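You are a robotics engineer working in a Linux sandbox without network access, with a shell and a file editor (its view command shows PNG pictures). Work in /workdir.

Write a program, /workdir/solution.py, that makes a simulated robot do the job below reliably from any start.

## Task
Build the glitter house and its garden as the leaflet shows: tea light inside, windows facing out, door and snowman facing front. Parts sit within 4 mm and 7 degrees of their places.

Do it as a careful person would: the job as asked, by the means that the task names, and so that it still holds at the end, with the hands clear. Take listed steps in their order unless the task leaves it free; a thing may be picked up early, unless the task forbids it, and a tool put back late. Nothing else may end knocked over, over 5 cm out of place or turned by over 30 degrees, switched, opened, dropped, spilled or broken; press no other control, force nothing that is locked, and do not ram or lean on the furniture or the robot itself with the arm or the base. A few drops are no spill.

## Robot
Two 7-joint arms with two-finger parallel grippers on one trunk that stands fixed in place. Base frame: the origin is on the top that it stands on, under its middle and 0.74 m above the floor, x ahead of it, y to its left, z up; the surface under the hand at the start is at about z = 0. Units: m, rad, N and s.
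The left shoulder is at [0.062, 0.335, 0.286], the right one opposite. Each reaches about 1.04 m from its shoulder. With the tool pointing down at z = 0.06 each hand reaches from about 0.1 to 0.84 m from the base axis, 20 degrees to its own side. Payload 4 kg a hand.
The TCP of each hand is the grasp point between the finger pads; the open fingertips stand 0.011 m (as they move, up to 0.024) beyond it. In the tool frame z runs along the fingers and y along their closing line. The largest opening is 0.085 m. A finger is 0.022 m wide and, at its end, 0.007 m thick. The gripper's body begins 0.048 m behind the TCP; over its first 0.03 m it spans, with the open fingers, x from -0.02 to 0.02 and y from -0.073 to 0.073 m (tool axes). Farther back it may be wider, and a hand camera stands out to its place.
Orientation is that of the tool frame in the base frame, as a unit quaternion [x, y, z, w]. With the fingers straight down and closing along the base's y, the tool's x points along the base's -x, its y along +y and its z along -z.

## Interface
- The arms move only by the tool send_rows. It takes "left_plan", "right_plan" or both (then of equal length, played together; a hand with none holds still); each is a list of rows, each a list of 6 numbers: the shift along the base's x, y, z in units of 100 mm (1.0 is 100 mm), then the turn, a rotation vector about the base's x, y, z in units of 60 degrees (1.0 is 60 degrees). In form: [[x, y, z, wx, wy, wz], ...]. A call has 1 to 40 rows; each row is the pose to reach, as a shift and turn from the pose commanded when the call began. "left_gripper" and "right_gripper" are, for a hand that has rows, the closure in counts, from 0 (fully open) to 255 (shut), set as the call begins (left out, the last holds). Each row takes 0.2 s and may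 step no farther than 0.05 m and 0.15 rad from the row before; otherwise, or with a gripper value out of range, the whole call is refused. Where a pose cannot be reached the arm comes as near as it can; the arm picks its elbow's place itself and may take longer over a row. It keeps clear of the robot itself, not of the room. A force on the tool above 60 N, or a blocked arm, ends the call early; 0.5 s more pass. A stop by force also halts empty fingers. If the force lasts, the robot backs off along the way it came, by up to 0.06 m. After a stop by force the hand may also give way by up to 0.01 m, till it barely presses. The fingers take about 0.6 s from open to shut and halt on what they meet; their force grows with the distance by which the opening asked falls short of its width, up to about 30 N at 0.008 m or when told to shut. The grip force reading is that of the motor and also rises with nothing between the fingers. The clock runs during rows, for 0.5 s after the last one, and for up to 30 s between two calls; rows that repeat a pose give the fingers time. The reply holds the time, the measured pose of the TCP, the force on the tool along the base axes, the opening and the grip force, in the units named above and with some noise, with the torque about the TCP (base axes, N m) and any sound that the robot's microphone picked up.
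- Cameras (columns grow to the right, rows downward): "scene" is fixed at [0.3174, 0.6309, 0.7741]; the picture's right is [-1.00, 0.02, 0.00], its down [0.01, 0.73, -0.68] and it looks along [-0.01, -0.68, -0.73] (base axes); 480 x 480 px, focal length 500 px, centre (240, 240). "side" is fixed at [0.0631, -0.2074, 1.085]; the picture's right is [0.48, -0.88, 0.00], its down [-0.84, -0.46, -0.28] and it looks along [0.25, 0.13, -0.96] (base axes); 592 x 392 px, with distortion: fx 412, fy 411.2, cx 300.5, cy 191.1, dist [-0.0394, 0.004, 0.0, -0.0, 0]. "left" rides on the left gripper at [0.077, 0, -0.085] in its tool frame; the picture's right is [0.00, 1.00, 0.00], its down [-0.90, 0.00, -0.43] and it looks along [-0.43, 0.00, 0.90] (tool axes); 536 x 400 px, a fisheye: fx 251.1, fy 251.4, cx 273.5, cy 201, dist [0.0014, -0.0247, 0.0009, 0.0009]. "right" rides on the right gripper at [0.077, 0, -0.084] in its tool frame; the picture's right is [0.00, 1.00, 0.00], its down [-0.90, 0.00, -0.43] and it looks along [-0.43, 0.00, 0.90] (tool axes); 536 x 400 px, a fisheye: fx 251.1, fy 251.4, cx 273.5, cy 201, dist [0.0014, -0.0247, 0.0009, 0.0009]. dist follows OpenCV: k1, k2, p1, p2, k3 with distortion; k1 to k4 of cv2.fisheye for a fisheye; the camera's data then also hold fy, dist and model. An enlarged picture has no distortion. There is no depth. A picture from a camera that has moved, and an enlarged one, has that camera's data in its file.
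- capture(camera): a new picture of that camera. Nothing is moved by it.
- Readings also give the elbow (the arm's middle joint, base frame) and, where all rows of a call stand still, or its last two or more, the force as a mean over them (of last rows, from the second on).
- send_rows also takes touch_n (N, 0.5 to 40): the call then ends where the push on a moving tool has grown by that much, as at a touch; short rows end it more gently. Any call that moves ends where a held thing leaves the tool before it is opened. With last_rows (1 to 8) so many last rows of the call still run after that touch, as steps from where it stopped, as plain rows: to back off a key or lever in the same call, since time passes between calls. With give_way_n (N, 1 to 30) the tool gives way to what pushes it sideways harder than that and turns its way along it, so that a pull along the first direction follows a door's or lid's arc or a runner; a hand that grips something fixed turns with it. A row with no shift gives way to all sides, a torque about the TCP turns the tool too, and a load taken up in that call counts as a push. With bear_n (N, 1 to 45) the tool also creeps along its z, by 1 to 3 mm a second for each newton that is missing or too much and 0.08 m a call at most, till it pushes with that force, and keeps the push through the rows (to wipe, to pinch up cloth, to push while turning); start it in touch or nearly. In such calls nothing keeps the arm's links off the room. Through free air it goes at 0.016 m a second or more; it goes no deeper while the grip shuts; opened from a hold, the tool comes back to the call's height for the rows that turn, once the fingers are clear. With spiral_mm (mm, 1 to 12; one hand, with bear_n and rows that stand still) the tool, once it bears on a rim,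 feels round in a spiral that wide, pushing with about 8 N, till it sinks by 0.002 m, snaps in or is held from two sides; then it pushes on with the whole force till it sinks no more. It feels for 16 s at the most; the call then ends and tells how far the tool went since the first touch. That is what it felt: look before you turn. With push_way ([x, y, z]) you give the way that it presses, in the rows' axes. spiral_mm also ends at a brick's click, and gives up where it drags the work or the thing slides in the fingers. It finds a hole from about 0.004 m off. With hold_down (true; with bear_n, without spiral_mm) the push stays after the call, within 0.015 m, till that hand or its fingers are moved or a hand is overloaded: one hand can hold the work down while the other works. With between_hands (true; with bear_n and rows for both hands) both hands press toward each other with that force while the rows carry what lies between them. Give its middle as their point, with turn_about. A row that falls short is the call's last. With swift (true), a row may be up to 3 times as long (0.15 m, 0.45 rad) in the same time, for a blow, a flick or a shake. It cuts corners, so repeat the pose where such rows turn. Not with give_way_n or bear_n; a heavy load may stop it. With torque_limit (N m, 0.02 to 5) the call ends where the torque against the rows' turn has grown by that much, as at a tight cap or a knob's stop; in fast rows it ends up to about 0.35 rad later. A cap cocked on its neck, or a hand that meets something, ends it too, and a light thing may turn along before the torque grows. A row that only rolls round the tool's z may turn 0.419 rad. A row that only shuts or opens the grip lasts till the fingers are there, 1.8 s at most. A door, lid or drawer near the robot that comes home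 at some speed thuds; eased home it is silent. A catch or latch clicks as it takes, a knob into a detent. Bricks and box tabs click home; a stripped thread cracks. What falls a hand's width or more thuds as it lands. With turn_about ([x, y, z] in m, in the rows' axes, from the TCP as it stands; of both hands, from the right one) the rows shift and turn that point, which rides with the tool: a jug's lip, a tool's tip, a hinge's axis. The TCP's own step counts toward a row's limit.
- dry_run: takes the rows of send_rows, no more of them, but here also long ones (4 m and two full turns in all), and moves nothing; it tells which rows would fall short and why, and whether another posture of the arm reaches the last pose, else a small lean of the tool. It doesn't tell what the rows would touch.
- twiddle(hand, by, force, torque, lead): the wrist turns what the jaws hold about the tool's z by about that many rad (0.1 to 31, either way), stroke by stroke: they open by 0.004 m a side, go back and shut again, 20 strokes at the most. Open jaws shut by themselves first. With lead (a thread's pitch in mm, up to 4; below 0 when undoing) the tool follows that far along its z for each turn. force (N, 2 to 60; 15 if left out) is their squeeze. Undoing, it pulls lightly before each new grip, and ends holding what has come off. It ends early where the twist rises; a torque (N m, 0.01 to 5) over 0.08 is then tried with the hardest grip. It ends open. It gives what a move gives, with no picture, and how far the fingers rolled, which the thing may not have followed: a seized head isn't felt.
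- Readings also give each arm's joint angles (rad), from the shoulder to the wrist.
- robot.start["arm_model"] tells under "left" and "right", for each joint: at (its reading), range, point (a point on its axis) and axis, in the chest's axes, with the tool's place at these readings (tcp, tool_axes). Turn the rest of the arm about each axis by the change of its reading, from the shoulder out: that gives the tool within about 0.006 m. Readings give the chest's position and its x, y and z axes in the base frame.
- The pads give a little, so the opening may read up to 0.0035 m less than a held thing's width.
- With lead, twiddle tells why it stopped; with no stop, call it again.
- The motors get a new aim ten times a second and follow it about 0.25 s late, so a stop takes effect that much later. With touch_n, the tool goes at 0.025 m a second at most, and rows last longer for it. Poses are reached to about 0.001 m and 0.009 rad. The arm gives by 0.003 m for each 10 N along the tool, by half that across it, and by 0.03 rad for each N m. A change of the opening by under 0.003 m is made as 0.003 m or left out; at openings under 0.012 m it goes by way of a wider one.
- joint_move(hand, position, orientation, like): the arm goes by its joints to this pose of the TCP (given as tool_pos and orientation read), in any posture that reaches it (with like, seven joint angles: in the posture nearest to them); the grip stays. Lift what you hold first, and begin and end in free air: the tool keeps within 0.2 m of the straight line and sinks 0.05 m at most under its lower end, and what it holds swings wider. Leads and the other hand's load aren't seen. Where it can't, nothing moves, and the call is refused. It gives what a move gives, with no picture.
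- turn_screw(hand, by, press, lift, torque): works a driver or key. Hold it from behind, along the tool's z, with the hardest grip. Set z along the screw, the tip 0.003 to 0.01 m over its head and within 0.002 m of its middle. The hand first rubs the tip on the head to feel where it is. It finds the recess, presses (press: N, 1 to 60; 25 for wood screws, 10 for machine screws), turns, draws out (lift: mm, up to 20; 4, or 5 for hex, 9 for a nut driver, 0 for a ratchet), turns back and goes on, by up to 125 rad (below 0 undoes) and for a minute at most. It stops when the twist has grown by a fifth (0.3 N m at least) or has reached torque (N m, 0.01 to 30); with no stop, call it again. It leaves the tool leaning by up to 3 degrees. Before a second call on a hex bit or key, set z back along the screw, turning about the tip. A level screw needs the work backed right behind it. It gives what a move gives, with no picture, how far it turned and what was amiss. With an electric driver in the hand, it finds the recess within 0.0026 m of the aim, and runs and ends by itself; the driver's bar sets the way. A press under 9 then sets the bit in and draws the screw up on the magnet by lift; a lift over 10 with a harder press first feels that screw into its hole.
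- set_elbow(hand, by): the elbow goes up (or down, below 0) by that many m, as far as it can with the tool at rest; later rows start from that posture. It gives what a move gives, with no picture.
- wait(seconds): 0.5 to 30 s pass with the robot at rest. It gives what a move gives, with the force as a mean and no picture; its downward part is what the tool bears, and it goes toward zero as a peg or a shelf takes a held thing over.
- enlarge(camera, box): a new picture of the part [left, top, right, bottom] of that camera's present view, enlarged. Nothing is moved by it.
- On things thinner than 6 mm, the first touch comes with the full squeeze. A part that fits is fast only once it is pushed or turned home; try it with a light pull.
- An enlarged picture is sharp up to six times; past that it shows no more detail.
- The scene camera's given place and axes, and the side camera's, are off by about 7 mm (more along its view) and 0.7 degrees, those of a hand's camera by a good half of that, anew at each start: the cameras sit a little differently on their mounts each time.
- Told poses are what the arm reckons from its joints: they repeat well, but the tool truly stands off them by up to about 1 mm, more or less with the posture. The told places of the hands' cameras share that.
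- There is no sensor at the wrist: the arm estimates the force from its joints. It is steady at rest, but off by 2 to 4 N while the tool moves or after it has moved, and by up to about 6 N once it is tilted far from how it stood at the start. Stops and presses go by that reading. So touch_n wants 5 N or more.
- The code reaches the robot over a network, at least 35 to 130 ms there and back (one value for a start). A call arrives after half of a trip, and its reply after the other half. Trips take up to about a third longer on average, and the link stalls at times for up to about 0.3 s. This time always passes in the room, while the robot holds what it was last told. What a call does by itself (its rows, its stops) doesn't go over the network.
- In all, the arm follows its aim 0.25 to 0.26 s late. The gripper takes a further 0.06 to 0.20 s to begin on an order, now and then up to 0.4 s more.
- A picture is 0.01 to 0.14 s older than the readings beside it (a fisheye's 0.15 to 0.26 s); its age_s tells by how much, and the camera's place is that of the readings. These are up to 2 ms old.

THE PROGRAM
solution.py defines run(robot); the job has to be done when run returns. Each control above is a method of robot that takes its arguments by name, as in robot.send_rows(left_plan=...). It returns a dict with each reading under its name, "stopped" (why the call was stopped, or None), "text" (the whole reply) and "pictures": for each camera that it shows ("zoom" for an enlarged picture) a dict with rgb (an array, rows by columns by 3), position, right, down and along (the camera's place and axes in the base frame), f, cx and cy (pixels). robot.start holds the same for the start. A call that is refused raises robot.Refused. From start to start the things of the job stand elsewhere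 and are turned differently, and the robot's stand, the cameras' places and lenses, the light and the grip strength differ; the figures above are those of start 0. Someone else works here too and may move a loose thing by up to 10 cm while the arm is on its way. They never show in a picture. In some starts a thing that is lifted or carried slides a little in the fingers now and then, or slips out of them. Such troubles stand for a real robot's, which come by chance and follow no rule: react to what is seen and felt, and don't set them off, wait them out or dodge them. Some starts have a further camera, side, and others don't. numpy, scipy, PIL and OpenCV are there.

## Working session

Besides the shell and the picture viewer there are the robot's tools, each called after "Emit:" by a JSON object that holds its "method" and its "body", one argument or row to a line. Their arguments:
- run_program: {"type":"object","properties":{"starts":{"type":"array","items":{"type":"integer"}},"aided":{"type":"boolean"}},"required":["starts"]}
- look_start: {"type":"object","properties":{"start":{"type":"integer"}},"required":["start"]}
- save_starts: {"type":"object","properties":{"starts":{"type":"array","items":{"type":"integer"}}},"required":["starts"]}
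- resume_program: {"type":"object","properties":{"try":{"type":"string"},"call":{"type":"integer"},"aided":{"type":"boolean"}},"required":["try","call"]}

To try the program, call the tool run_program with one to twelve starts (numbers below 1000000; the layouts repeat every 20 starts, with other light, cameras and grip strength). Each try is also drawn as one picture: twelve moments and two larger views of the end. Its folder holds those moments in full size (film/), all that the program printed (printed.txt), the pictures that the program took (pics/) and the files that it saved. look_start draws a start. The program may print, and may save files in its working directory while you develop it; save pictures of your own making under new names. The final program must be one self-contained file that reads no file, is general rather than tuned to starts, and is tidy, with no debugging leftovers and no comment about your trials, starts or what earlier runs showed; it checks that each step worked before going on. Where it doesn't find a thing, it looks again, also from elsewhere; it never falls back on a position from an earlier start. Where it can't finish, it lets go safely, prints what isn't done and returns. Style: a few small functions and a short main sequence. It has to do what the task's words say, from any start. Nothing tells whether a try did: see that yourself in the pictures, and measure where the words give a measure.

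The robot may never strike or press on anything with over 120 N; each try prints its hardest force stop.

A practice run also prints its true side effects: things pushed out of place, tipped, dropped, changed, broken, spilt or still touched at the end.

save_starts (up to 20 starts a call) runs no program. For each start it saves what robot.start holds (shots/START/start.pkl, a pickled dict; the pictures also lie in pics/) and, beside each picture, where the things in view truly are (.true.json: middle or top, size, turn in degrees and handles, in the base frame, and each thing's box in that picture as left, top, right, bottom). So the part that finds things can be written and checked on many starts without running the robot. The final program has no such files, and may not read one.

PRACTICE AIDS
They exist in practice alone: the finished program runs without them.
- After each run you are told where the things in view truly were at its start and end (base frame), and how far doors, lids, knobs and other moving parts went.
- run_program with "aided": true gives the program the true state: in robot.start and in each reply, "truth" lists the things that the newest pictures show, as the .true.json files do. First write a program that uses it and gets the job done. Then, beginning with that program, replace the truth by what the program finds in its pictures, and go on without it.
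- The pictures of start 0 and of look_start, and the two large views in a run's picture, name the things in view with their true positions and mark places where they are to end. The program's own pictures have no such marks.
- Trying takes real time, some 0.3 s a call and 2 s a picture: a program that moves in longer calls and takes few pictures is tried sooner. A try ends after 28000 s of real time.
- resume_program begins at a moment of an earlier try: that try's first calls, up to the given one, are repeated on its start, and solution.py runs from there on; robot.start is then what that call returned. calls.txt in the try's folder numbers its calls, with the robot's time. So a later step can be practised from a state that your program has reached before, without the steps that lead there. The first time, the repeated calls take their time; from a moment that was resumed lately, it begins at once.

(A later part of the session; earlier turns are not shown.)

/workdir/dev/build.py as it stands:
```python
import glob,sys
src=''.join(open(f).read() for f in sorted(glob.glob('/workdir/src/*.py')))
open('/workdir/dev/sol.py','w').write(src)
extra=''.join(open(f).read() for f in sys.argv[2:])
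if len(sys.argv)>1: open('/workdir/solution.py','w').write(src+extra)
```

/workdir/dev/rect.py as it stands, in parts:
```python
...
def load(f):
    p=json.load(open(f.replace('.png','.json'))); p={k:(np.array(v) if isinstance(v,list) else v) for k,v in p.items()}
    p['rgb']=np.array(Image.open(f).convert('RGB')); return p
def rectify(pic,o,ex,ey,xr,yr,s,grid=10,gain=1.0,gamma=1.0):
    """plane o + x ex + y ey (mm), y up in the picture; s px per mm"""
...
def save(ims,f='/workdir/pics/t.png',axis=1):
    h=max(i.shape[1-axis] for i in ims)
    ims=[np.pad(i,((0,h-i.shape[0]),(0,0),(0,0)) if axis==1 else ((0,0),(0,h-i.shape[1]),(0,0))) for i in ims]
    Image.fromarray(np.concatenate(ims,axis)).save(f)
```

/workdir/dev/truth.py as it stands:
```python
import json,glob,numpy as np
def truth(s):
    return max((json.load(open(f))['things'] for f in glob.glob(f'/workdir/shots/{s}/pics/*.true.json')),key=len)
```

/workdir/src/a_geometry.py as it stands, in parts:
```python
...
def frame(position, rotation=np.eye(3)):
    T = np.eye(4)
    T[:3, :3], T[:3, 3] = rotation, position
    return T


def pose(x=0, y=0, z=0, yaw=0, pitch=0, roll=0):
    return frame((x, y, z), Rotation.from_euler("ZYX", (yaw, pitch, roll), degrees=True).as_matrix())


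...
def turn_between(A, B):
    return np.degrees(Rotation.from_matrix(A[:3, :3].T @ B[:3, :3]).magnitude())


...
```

View /workdir/start0/pics/000_scene.png

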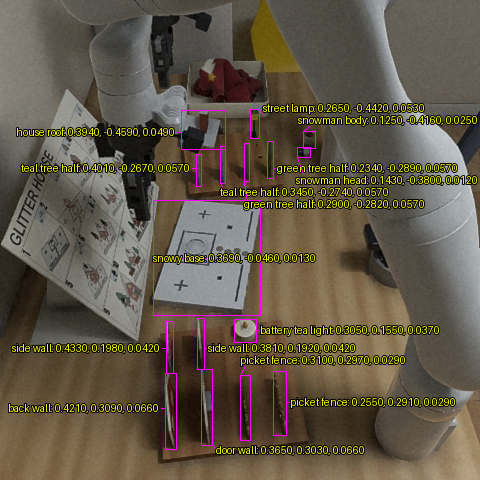

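```bash
cd /workdir; ls runs/007_start1 runs/007_start1/pics | head -60; cat dev/exp2.py | head -60; cat dev/rect.py dev/sheet.py; ls runs/004_start0/pics | tr '\n' ' '
```

```text
runs/007_start1:
calls.txt
film
film.png
log.pkl
pics
printed.txt
solution.py

runs/007_start1/pics:
000_left.json
000_left.png
000_right.json
000_right.png
000_scene.json
000_scene.png
000_side.json
000_side.png
005_right.json
005_right.png
009_right.json
009_right.png
011_right.json
011_right.png
013_right.json
013_right.png
017_left.json
017_left.png
019_left.json
019_left.png
023_left.json
023_left.png
027_zoom.json
027_zoom.png
030_zoom.json
030_zoom.png
032_zoom.json
032_zoom.png
035_zoom.json
035_zoom.png
039_zoom.json
039_zoom.png
041_zoom.json
041_zoom.png
045_zoom.json
045_zoom.png
048_zoom.json
048_zoom.png
050_zoom.json
050_zoom.png
053_zoom.json
053_zoom.png
057_zoom.json
057_zoom.png
059_zoom.json
059_zoom.png
def rel(r,h,name,p):
    ts=[t for t in r['truth'] if t['name']==name]
    if not ts: return 'unseen'
    tp=np.array(r[h+'_tool_pos']); t=min(ts,key=lambda t:np.linalg.norm(np.array(t['centre'])-tp))
    return f"{np.round(Rot.from_quat(r[h+'_orientation']).inv().apply(np.array(t['centre'])-tp)*1000,0)} T{t['tilt']} g{r[h+'_finger_gap']}"
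def run(robot):
    b=Bot(robot); b.truth=robot.start['truth']; b.yaw={'left':0,'right':0}; log=[]
    for h,s,like in (('left',1,[-0.3,0.3,-0.6,1.7,0.2,1.2,2.6]),('right',-1,[-0.5,0.5,-1.0,1.7,0.4,1.2,2.5])):
        r=robot.joint_move(hand=h,position=[0.38,s*0.33,0.33],orientation=[0,1,0,0],like=like); b.cmd[h]=(np.array([0.38,s*0.33,0.33]),down(0)); print(h,r[h+'_joint angles'],r['t'])
    def shot(h,tag,P=None,half=0):
        r=zoom_at(robot,h,campic(b,h),P,half) if half else robot.capture(camera=h)
        pic=r['pictures']['zoom' if half else h]; log.append((h,tag,pic,b.last[h+'_joint angles'],b.last[h+'_tool_pos'],b.last[h+'_orientation']))
    for h,s,views in (('right',-1,(([0.42,-0.36,0.33],0,-10),([0.33,-0.5,0.30],-150,10),([0.36,-0.33,0.33],-180,0),([0.28,-0.12,0.30],-150,10))),('left',1,(([0.40,0.3,0.33],0,-10),([0.40,0.02,0.33],0,-10),([0.3,0.15,0.3],170,0)))):
        for p,y,pt in views:
            p=list(p)
            if h=='right' and p[1]==-0.5: y=-200
            r=go(b,h,p,(y,pt),step=0.05,hold=1); shot(h,'survey'); print(h,p,y,r[h+'_joint angles'],r[h+'_elbow'])
        go(b,h,[0.36,s*0.42,0.33],(s*90,0),step=0.05)
    B=T(b,'snowy base'); c=np.array(B['centre']); c[2]=0.02
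    for h,s in (('right',-1),('left',1)):
        for y,pt,z in ((0,0,0.17),(90,0,0.17),(180,0,0.17),(270,0,0.17),(135,25,0.15),(45,-25,0.19)):
            R=down(s*y,pt); al=R.apply([-0.43,0,0.9]); cam=c-al*(z+0.06)/-al[2]; p=cam-R.apply([0.077,0,-0.085])
            r=go(b,h,p,(s*y,pt),step=0.05,hold=1); shot(h,'calib',c,150); print(h,np.round(p,2),y,r[h+'_joint angles'],r[h+'_elbow'])
        go(b,h,[0.36,s*0.42,0.33],(s*90,0),step=0.05)
    pickle.dump(log,open('log.pkl','wb'))
    h='left'
    for name,k,depth in (('back wall',0,25),('side wall',1,18),('door wall',0,25),('side wall',0,18)):
        t=T(b,name,k); y=t['yaw']+180
        c=loc(t,[0,4 if name=='door wall' else 0,0]); c[2]=t['foot_top_z'][1]-depth/1000; p=c+[0,0,tip(3)]
        go(b,h,[p[0],p[1],0.2],(y,0),grip=cnt(25),step=0.05); b.move(h,p,step=0.03,hold=1); r=b.move(h,p,grip=255,hold=3); out=[rel(r,h,name,p)]
        for q,yy in (([p[0],p[1],0.27],y),([0.36,0.0,0.27],y+90),([p[0],p[1],0.27],y),(p+[0,0,0.016],y)):
            r=go(b,h,q,(yy,0),step=0.05); out.append(rel(r,h,name,p)+(' STOP' if r['stopped'] else ''))
        print(name,' | '.join(out))
        b.move(h,p+[0,0,0.002],step=0.005,touch_n=8); b.move(h,b.cmd[h][0],grip=cnt(25),hold=2); b.move(h,[p[0],p[1],0.2],step=0.05)
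import numpy as np, cv2, json, sys
sys.path.insert(0,'/workdir/dev')
from lib0 import project
from PIL import Image
def load(f):
    p=json.load(open(f.replace('.png','.json'))); p={k:(np.array(v) if isinstance(v,list) else v) for k,v in p.items()}
    p['rgb']=np.array(Image.open(f).convert('RGB')); return p
def rectify(pic,o,ex,ey,xr,yr,s,grid=10,gain=1.0,gamma=1.0):
    """plane o + x ex + y ey (mm), y up in the picture; s px per mm"""
    xs=np.arange(xr[0]*s,xr[1]*s)/s; ys=np.arange(yr[1]*s,yr[0]*s,-1)/s
    X,Y=np.meshgrid(xs,ys); P=np.array(o)+(X.reshape(-1,1)*np.array(ex)+Y.reshape(-1,1)*np.array(ey))/1000
    uv=project(pic,P).astype(np.float32)
    im=cv2.remap(pic['rgb'],uv[:,0].reshape(X.shape),uv[:,1].reshape(X.shape),cv2.INTER_CUBIC)
    im=np.clip(255*(im*gain/255.)**gamma,0,255).astype(np.uint8)
    if grid:
        ov=im.copy()
        for x in range(int(np.ceil(xr[0]/grid))*grid,int(xr[1]),grid):
            u=int((x-xr[0])*s); cv2.line(ov,(u,0),(u,im.shape[0]),(0,255,255),1)
        for y in range(int(np.ceil(yr[0]/grid))*grid,int(yr[1]),grid):
            v=int((yr[1]-y)*s); cv2.line(ov,(0,v),(im.shape[1],v),(0,255,255),1)
        im=cv2.addWeighted(im,0.75,ov,0.25,0)
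        for x in range(int(np.ceil(xr[0]/grid))*grid,int(xr[1]),grid):
            if grid*s>28 or (x//grid)%2==0: cv2.putText(im,str(x),(int((x-xr[0])*s)-8,10),0,0.35,(255,255,0),1)
        for y in range(int(np.ceil(yr[0]/grid))*grid,int(yr[1]),grid): cv2.putText(im,str(y),(0,int((yr[1]-y)*s)+3),0,0.35,(255,255,0),1)
    return im
def save(ims,f='/workdir/pics/t.png',axis=1):
    h=max(i.shape[1-axis] for i in ims)
    ims=[np.pad(i,((0,h-i.shape[0]),(0,0),(0,0)) if axis==1 else ((0,0),(0,h-i.shape[1]),(0,0))) for i in ims]
    Image.fromarray(np.concatenate(ims,axis)).save(f)
import sys,glob
from PIL import Image, ImageDraw
import os
# usage: sheet.py out cols cell files...
out,cols,cell=sys.argv[1],int(sys.argv[2]),int(sys.argv[3]); fs=sys.argv[4:]
rows=(len(fs)+cols-1)//cols
ims=[Image.open(f).convert('RGB') for f in fs]
ch=max(int(cell*im.size[1]/im.size[0]) for im in ims)
W=Image.new('RGB',(cell*cols,ch*rows))
for i,(f,im) in enumerate(zip(fs,ims)):
    if 'film' not in f and 'scene' not in f and 'side' not in f and not os.environ.get('NOROT'): im=im.rotate(180)
    im=im.resize((cell,int(cell*im.size[1]/im.size[0])),Image.LANCZOS)
    ImageDraw.Draw(im).text((3,3),os.path.basename(f)[:-4],fill=(255,255,0))
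    W.paste(im,(cell*(i%cols),ch*(i//cols)))
W.save(out)
000_left.json 000_left.png 000_right.json 000_right.png 000_scene.json 000_scene.png 000_side.json 000_side.png 002_left.json 002_left.png 003_zoom.json 003_zoom.png 004_zoom.json 004_zoom.png 005_zoom.json 005_zoom.png 006_zoom.json 006_zoom.png 007_zoom.json 007_zoom.png 008_zoom.json 008_zoom.png 010_left.json 010_left.png 011_zoom.json 011_zoom.png 012_zoom.json 012_zoom.png 013_zoom.json 013_zoom.png 017_left.json 017_left.png 018_zoom.json 018_zoom.png 020_left.json 020_left.png 021_zoom.json 021_zoom.png 022_zoom.json 022_zoom.png 023_zoom.json 023_zoom.png 024_zoom.json 024_zoom.png 028_right.json 028_right.png 029_zoom.json 029_zoom.png 031_right.json 031_right.png 032_zoom.json 032_zoom.png 033_zoom.json 033_zoom.png 034_zoom.json 034_zoom.png 037_right.json 037_right.png 038_zoom.json 038_zoom.png 040_right.json 040_right.png 041_zoom.json 041_zoom.png 045_right.json 045_right.png 046_zoom.json 046_zoom.png 
```

```bash
cd /workdir; python3 -c "
import sys; sys.path.insert(0,'dev')
from truth import truth
import numpy as np
for s in range(20):
    T=truth(s)
    def g(n): 
        l=[t for t in T if t['name']==n]
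        if not l: return '-'
        t=l[0]; return '(%d,%d,%d y%d t%d)'%(*[c*1000 for c in t['centre']],t['yaw'],t['tilt'])
    print(s,'B',g('snowy base'),'D',g('door wall'),'L',g('street lamp'),'T',g('battery tea light'),'R',g('house roof'),'b',g('snowman body'),'h',g('snowman head'))
"
```

```text
0 B (369,-46,13 y-99 t0) D (365,303,66 y-84 t0) L (265,-442,53 y-82 t0) T (305,155,37 y0 t0) R (394,-459,49 y74 t11) b (125,-416,25 y94 t0) h (143,-380,12 y93 t85)
1 B (318,-50,13 y-80 t0) D (324,295,66 y-90 t0) L (200,-427,53 y-91 t0) T (241,166,37 y134 t0) R (373,-460,49 y58 t11) b (64,-448,25 y-97 t0) h (428,-383,12 y94 t82)
2 B (327,3,13 y-79 t0) D (378,347,66 y-98 t0) L (249,-386,53 y-90 t0) T (231,228,37 y44 t0) R (391,-423,49 y148 t10) b (523,-250,25 y102 t0) h (512,-312,12 y-81 t82)
3 B (370,-2,13 y-91 t0) D (384,344,66 y-91 t0) L (263,-383,53 y-90 t0) T (279,190,37 y-97 t0) R (396,-370,59 y-132 t0) b (66,-192,25 y-136 t0) h (169,-153,15 y36 t0)
4 B (333,0,13 y-85 t0) D (370,352,66 y-89 t0) L (269,-373,53 y-93 t0) T (273,197,37 y42 t0) R (416,-409,49 y122 t11) b (151,-147,25 y31 t0) h (176,-201,12 y-99 t82)
5 B (353,16,13 y-99 t0) D (374,345,66 y-90 t0) L (263,-383,53 y-90 t0) T (283,233,37 y90 t0) R (429,-421,49 y-56 t11) b (479,-235,15 y-84 t90) h (182,-188,15 y-5 t0)
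6 B (325,8,13 y-91 t0) D (383,338,66 y-92 t0) L (258,-382,53 y-90 t0) T (260,236,37 y-171 t0) R (440,-347,49 y-151 t10) b (263,-452,25 y-135 t0) h (345,-168,15 y124 t0)
7 B (309,18,13 y-90 t0) D (367,351,66 y-86 t0) L (263,-383,53 y-90 t0) T (258,213,37 y19 t0) R (404,-351,59 y-152 t0) b (285,-443,25 y152 t0) h (178,-400,15 y128 t0)
8 B (348,43,13 y-81 t0) D (377,389,66 y-95 t0) L (269,-338,53 y-86 t0) T (247,281,37 y158 t0) R (361,-355,49 y-86 t11) b (157,-94,25 y-70 t0) h (194,-16,15 y-27 t0)
9 B (309,-108,13 y-74 t0) D (372,246,66 y-94 t0) L (263,-483,53 y-90 t0) T (231,115,37 y-104 t0) R (457,-454,49 y-164 t10) b (181,-496,25 y82 t0) h (468,-303,15 y121 t0)
10 B (320,-21,13 y-89 t0) D (373,354,66 y-85 t0) L (263,-383,53 y-90 t0) T (305,159,19 y4 t91) R (419,-406,49 y-101 t11) b (176,-410,25 y115 t0) h (491,-281,12 y-98 t85)
11 B (368,100,13 y-78 t0) D (377,447,66 y-92 t0) L (257,-281,53 y-90 t0) T (250,348,37 y132 t0) R (424,-235,59 y-66 t0) b (111,-245,25 y65 t0) h (311,-363,15 y-24 t0)
12 B (332,-4,13 y-104 t0) D (374,345,66 y-90 t0) L (263,-383,53 y-90 t0) T (271,197,37 y27 t0) R (430,-344,59 y136 t0) b (138,-342,25 y-10 t0) h (236,-313,33 y88 t0)
13 B (309,-8,13 y-86 t0) D (324,345,66 y-90 t0) L (213,-386,53 y-87 t0) T (227,210,37 y138 t0) R (332,-367,59 y179 t0) b (170,-62,25 y-159 t0) h (244,-470,15 y177 t0)
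14 B (250,-80,13 y-84 t0) D (324,245,66 y-90 t0) L (213,-483,53 y-90 t0) T (231,146,37 y10 t0) R (446,-391,49 y92 t13) b (286,-557,25 y-141 t0) h (67,-411,15 y43 t0)
15 B (355,50,13 y-82 t0) D (373,401,66 y-83 t0) L (263,-333,53 y-90 t0) T (305,259,37 y-141 t0) R (429,-322,49 y172 t11) b (188,-107,25 y65 t0) h (270,-377,15 y30 t0)
16 B (251,78,13 y-93 t0) D (274,445,66 y-90 t0) L (163,-283,53 y-90 t0) T (155,300,37 y-134 t0) R (351,-276,49 y-32 t11) b (33,-251,25 y-125 t0) h (249,-348,15 y20 t0)
17 B (276,33,13 y-94 t0) D (324,384,66 y-98 t0) L (212,-335,53 y-90 t0) T (184,213,19 y171 t91) R (454,-245,49 y163 t11) b (165,-409,25 y136 t0) h (314,-385,15 y-85 t0)
18 B (250,81,13 y-92 t0) D (324,452,66 y-87 t0) L (213,-283,53 y-90 t0) T (259,237,13 y-19 t131) R (444,-234,49 y92 t13) b (247,-348,25 y36 t0) h (162,-328,15 y-5 t0)
19 B (255,-6,13 y-100 t0) D (274,345,66 y-90 t0) L (171,-381,53 y-87 t0) T (166,198,37 y-161 t0) R (272,-433,51 y-172 t13) b (100,46,25 y114 t0) h (167,-443,15 y-7 t0)
```

```bash
cd /workdir; python3 dev/sheet.py pics/t.png 4 480 runs/007_start18/pics/0{05,09,11,13}_right.png runs/007_start18/pics/0{17,19,23}_left.png runs/007_start18/pics/000_scene.png 2>&1 || ls runs/007_start18/pics
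```

```text
(no output)
```

View /workdir/pics/t.png

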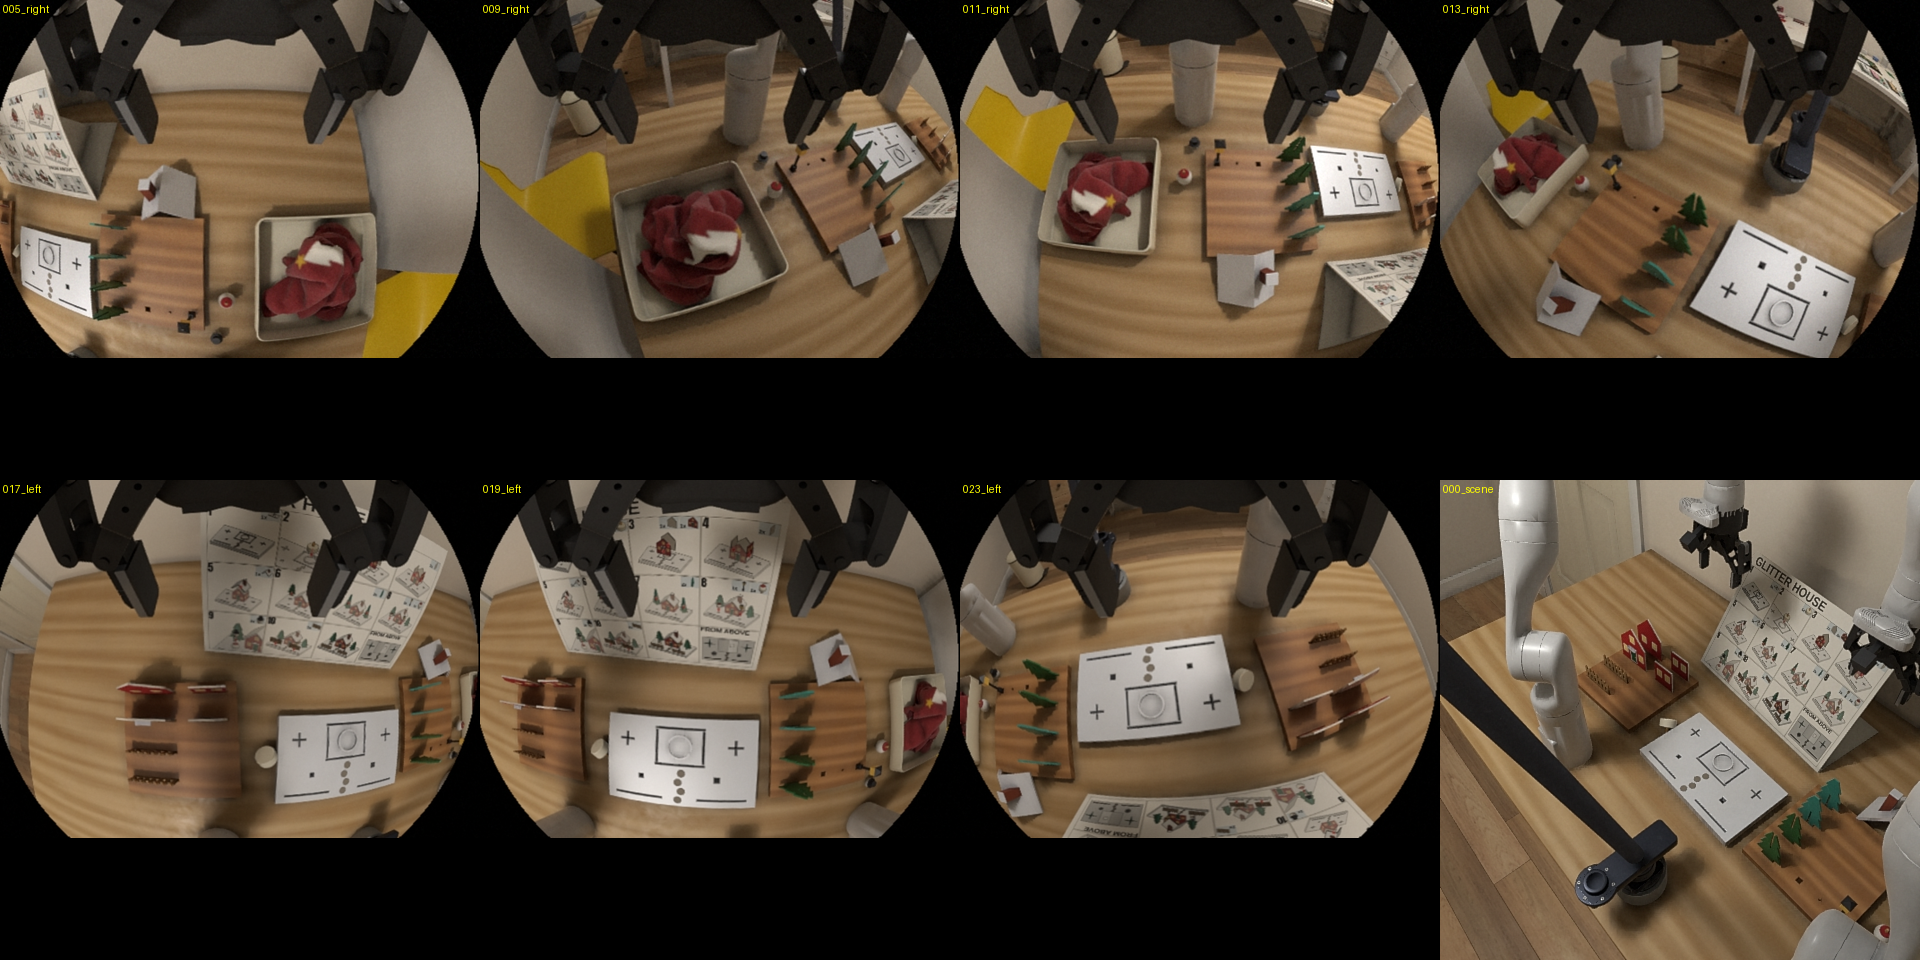

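```bash
cd /workdir; cat > dev/m1.py <<'E'
from rect import *
from truth import truth
T=truth(0)
def ax(t): 
    y=np.radians(t['yaw']); return np.array([np.cos(y),np.sin(y),0]),np.array([-np.sin(y),np.cos(y),0])
d=[t for t in T if t['name']=='door wall'][0]; l=[t for t in T if t['name']=='street lamp'][0]
ex,ey=ax(d); o=np.array(d['centre']); o[2]=0.018
a=rectify(load('/workdir/runs/004_start0/pics/018_zoom.png'),o,ex,ey,(-80,190),(-160,100),3.4,gamma=0.7)
ex,ey=ax(l); o=np.array(l['centre']); o[2]=0.018
b=rectify(load('/workdir/runs/004_start0/pics/029_zoom.png'),o,ex,ey,(-210,60),(-60,200),3.4,gamma=0.7)
save([a,b])
E
python3 dev/m1.py
```

```text
(no output)
```

View /workdir/pics/t.png

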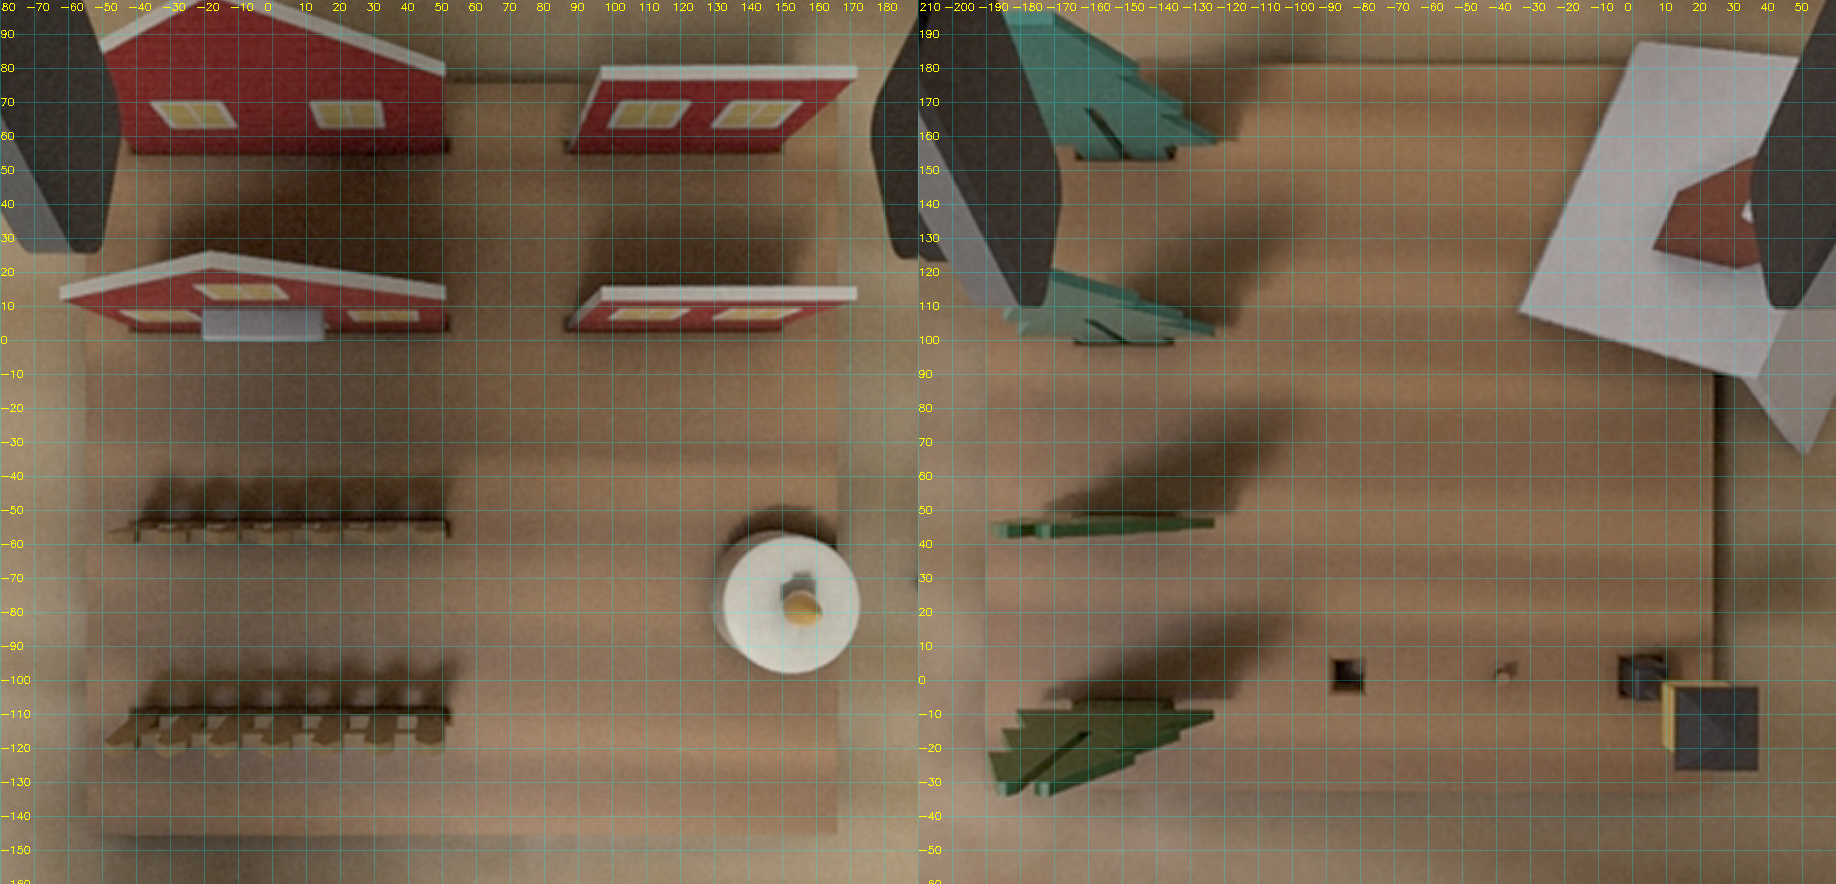

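```bash
cd /workdir; cat > dev/m1.py <<'E'
from rect import *
from truth import truth
T=truth(0)
def ax(t): 
    y=np.radians(t['yaw']); return np.array([np.cos(y),np.sin(y),0]),np.array([-np.sin(y),np.cos(y),0])
d=[t for t in T if t['name']=='door wall'][0]
ex,ey=ax(d); o=np.array(d['centre']); o[2]=0.006
Z=np.array([0,0,1.])
a=rectify(load('/workdir/runs/004_start0/pics/021_zoom.png'),o+ey*0.0025,ex,Z,(-55,55),(0,130),5.5,gamma=0.7)
b=rectify(load('/workdir/runs/004_start0/pics/021_zoom.png'),o+ey*0.0545,ex,Z,(-55,55),(0,130),5.5,gamma=0.7)
c=rectify(load('/workdir/runs/004_start0/pics/022_zoom.png'),o+ey*0.0025+ex*0.112,ex,Z,(-45,45),(0,130),5.5,gamma=0.7)
save([a,b,c])
E
python3 dev/m1.py
```

```text
(no output)
```

View /workdir/pics/t.png

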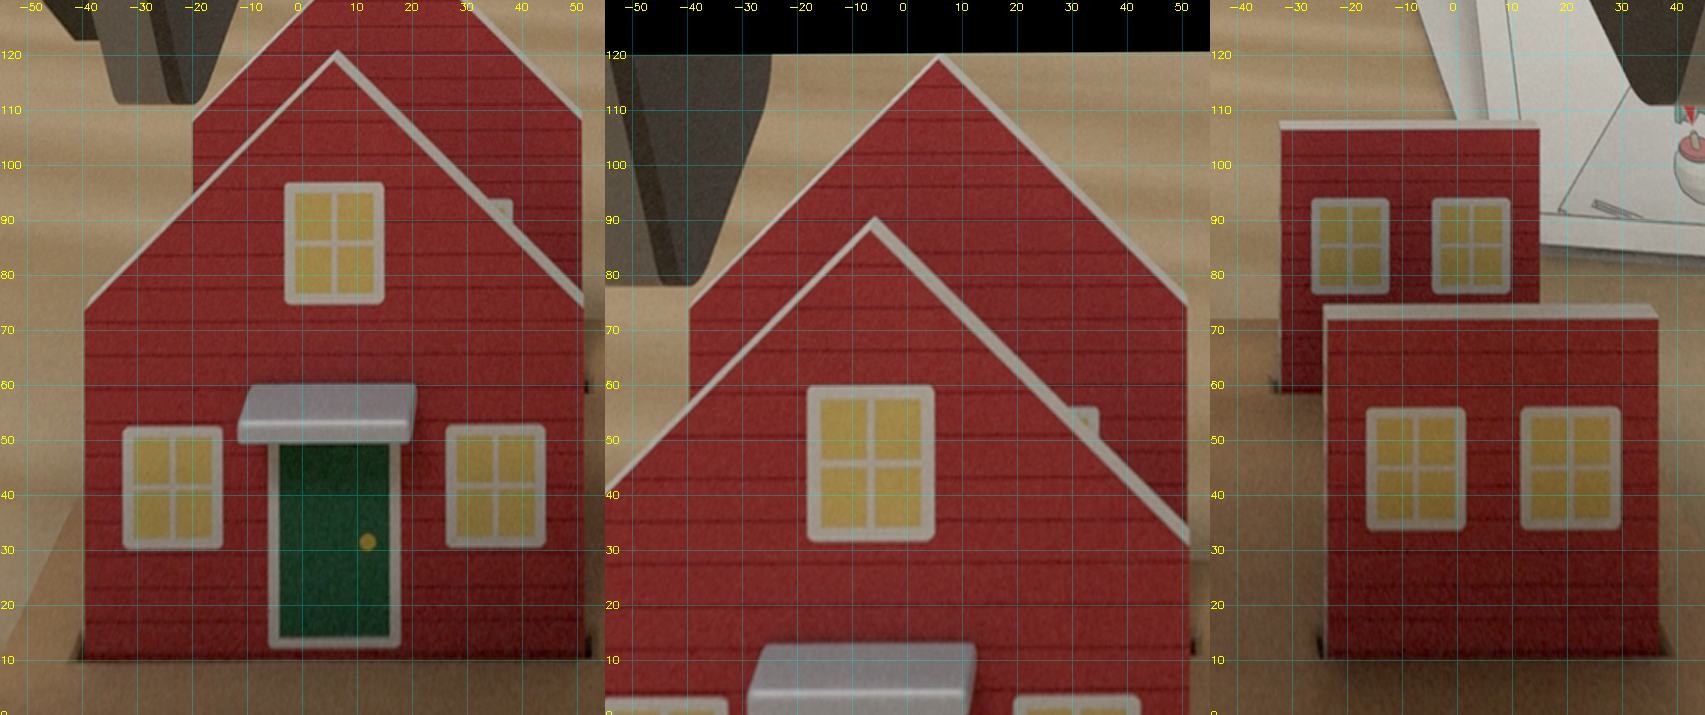

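```bash
cd /workdir
cat > dev/exp4.py <<'E'

def run(robot):
    import pickle
    log=[]
    DOWN=pose(pitch=180)
    def T_of(r,h): return frame(np.array(r[h+'_tool_pos'])*1000,Rotation.from_quat(r[h+'_orientation']).as_matrix())
    def rows(T0,Ts): return [[float(x) for x in (*(T[:3,3]-T0[:3,3])/100,*Rotation.from_matrix(T[:3,:3]@T0[:3,:3].T).as_rotvec()/(np.pi/3))] for T in Ts]
    def tool(w): return pose(*w[:3],w[3],-w[4])@DOWN
    for h,s,like in (('left',1,[-0.3,0.3,-0.6,1.7,0.2,1.2,-2.0]),('right',-1,[-0.5,0.5,-1.0,1.7,0.4,1.2,-2.0])):
        T=tool([380,s*380,330,-s*90,0]); r=robot.joint_move(hand=h,position=list(T[:3,3]/1000),orientation=list(Rotation.from_matrix(T[:3,:3]).as_quat()),like=like); print(h,r[h+'_joint angles'],r[h+'_elbow'],r['t'])
    for h,s in (('left',1),('right',-1)):
        w0=np.array([380,380,330,270,0.])
        m=np.array([1,s,1,s,1])
        for k,w in enumerate(([380,380,330,270,0],[280,-20,220,270,5],[240,0,240,170,5],[340,110,220,70,5],[400,480,300,80,10],[260,430,320,185,5],[380,380,330,270,0])):
            w=np.array(w,float); n=int(max(1,np.ceil(norm((w-w0)[:3])/48),np.ceil(norm((w-w0)[3:])/8.4)))
            Ts=[tool((w0+(w-w0)*i/n)*m) for i in range(1,n+1)]; w0=w
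            r=robot.send_rows(**{h+'_plan':rows(T_of(r,h),Ts+Ts[-1:])})
            print(h,k,np.round(T_of(r,h)[:3,3]-Ts[-1][:3,3],1),round(turn_between(T_of(r,h),Ts[-1]),1),r[h+'_joint angles'],r[h+'_elbow'],r['stopped'])
            if k<6:
                p=robot.enlarge(camera=h,box=[74,0,474,400])['pictures']['zoom']
                log.append((h,p,{a:b for a,b in r.items() if a not in('pictures','truth')}))
    pickle.dump(log,open('log.pkl','wb'))
    h='left'; T0=T_of(r,h)
    for n in (3,30):
        Ts=[tool([380,380,330,270-230*i/n,0]) for i in range(1,n+1)]
        try: d=robot.dry_run(left_plan=rows(T0,Ts)); print({k:v for k,v in d.items() if k!='pictures'} if n==3 else d['text'])
        except Exception as e: print('dry',e)
    try: r=robot.send_rows(left_plan=rows(T0,Ts)); print(r['left_joint angles'],r['stopped'])
    except Exception as e: print('send',e)
    print(robot.dry_run(left_plan=rows(T_of(r,h),[tool([380,380,330,40-60*i,0]) for i in (1,2,3)]))['text'])
E
python3 dev/build.py x dev/exp4.py
```

```text
(no output)
```

Emit:
{"method": "run_program", "body": {
  "starts": [20]
}}

```text
start 20: the program ran to its end; ended at 66 s after 32 calls; force stops 0; side effects: none; picture: runs/009_start20/film.png
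truly, at the start (base frame, m): snowy base middle [0.369, -0.046, 0.013], turned -99.0 degrees; battery tea light middle [0.305, 0.155, 0.037], turned 0.0 degrees; door wall middle [0.365, 0.303, 0.066], turned -84.0 degrees; back wall middle [0.421, 0.309, 0.066], turned -84.0 degrees; side wall middle [0.381, 0.192, 0.042], turned -84.0 degrees; side wall middle [0.433, 0.198, 0.042], turned -84.0 degrees; house roof middle [0.394, -0.459, 0.049], turned 74.0 degrees; green tree half middle [0.234, -0.289, 0.057], turned -82.0 degrees; teal tree half middle [0.345, -0.274, 0.057], turned -82.0 degrees; green tree half middle [0.29, -0.282, 0.057], turned -82.0 degrees; teal tree half middle [0.401, -0.267, 0.057], turned -82.0 degrees; picket fence middle [0.255, 0.291, 0.029], turned -84.0 degrees; picket fence middle [0.31, 0.297, 0.029], turned -84.0 degrees; snowman body middle [0.125, -0.416, 0.025], turned 94.0 degrees; snowman head middle [0.143, -0.38, 0.012], turned 93.0 degrees; street lamp middle [0.265, -0.442, 0.053], turned -82.0 degrees
truly, at the end (base frame, m): snowy base middle [0.369, -0.046, 0.013], turned -99.0 degrees; battery tea light middle [0.305, 0.155, 0.037], turned 0.0 degrees; door wall middle [0.365, 0.303, 0.066], turned -84.0 degrees; back wall middle [0.421, 0.309, 0.066], turned -84.0 degrees; side wall middle [0.381, 0.192, 0.042], turned -84.0 degrees; side wall middle [0.433, 0.198, 0.042], turned -84.0 degrees; house roof middle [0.394, -0.459, 0.049], turned 74.0 degrees; green tree half middle [0.234, -0.289, 0.057], turned -82.0 degrees; teal tree half middle [0.345, -0.274, 0.057], turned -82.0 degrees; green tree half middle [0.29, -0.282, 0.057], turned -82.0 degrees; teal tree half middle [0.401, -0.267, 0.057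], turned -82.0 degrees; picket fence middle [0.255, 0.291, 0.029], turned -84.0 degrees; picket fence middle [0.31, 0.297, 0.029], turned -84.0 degrees; snowman body middle [0.125, -0.416, 0.025], turned 94.0 degrees; snowman head middle [0.143, -0.38, 0.012], turned 93.0 degrees; street lamp middle [0.265, -0.442, 0.053], turned -82.0 degrees
left [-0.583, 0.056, -0.447, 1.735, 0.023, 1.354, -1.435] [0.074, 0.3459, 0.706] 11.6
right [-0.475, 0.054, -0.333, 1.735, 0.017, 1.36, -1.433] [0.0759, -0.3442, 0.7061] 16.9
left 0 [ 0.  -0.1 -0.1] 0.5 [-0.579, 0.063, -0.449, 1.728, 0.03, 1.363, -1.452] [0.0772, 0.3478, 0.7059] None
left 1 [-0.4 -0.3  0. ] 0.2 [0.365, 0.414, -0.834, 1.794, 0.319, 1.005, -2.876] [0.2168, 0.278, 0.673] None
left 2 [ 0.2 -0.1  0.2] 0.2 [0.178, 0.635, -1.351, 1.742, 0.557, 1.312, -1.477] [0.303, 0.2969, 0.628] None
left 3 [0.8 0.6 0.1] 0.6 [-0.126, 1.023, -1.803, 1.859, 0.984, 1.7, 0.113] [0.411, 0.3881, 0.511] None
left 4 [-0.8 -0.4 -0.3] 0.4 [-1.248, 0.82, -1.855, 1.761, 0.939, 1.719, 1.101] [0.1429, 0.622, 0.5769] None
left 5 [ 0.3  0.8 -0.3] 0.2 [-1.995, 0.412, -2.007, 1.918, 0.358, 1.506, -0.19] [-0.0199, 0.4731, 0.674] None
left 6 [-0.3 -0.4  0.5] 0.3 [-2.185, -0.188, -1.773, 1.717, -0.187, 1.389, -1.134] [0.0978, 0.2531, 0.6981] None
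right 0 [-0.1 -0.2 -0.1] 0.5 [-0.475, 0.047, -0.332, 1.742, 0.016, 1.351, -1.424] [0.0729, -0.3431, 0.7059] None
right 1 [ 0.9 -0.1  0.9] 0.3 [0.4, 0.396, -0.775, 1.794, 0.283, 0.997, -2.845] [0.2081, -0.2748, 0.6759] None
right 2 [-1.1  0.9 -0.8] 0.4 [0.201, 0.604, -1.288, 1.737, 0.511, 1.292, -1.429] [0.291, -0.2931, 0.636] None
right 3 [-0.1 -0.1 -0.2] 0.4 [-0.147, 0.969, -1.754, 1.864, 0.955, 1.634, 0.15] [0.3972, -0.393, 0.53] None
right 4 [0.9 0.7 0.4] 0.4 [-1.232, 0.836, -1.868, 1.756, 0.951, 1.74, 1.098] [0.149, -0.6251, 0.573] None
right 5 [-0.1 -1.1  0.1] 0.2 [-1.979, 0.428, -2.011, 1.918, 0.368, 1.515, -0.213] [-0.02, -0.479, 0.6708] None
right 6 [-0.5  0.6 -0.4] 0.6 [-2.162, -0.209, -1.733, 1.719, -0.202, 1.395, -1.114] [0.1009, -0.245, 0.6961] None
{'stopped': None, 'text': 'every row is in reach', 'every row is in reach': ''}
left hand would fall short: row 24 (row 24: joint 6, 7 at its end (1 is at the shoulder); short by 0.001 m and 0.122 rad; another posture of the arm reaches the last pose)
[-2.536, -0.091, -2.239, 1.723, -0.072, 1.367, 2.756] None
left hand would fall short: row 1, 2, 3 (row 1: joint 1, 7 at its end (1 is at the shoulder); short by 0.002 m and 0.646 rad; another posture of the arm reaches the last pose)
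```

```bash
cd /workdir; tail -5 runs/009_start20/calls.txt | cut -c1-200; python3 dev/sheet.py pics/t.png 4 470 runs/009_start20/pics/*zoom.png; cat $(ls runs/009_start20/pics/*zoom.json | head -1)
```

```text
28 59.3 s send_rows
29 59.4 s dry_run
30 59.4 s dry_run
31 66.0 s send_rows
32 66.0 s dry_run
{"position": [0.38, 0.4563, 0.414], "right": [1.0, 0.0053, -0.006], "down": [0.0074, -0.9037, 0.4281], "along": [-0.0031, -0.4282, -0.9037], "f": 125.0, "cx": 267.8, "cy": 267.8, "age_s": 0.173}
```

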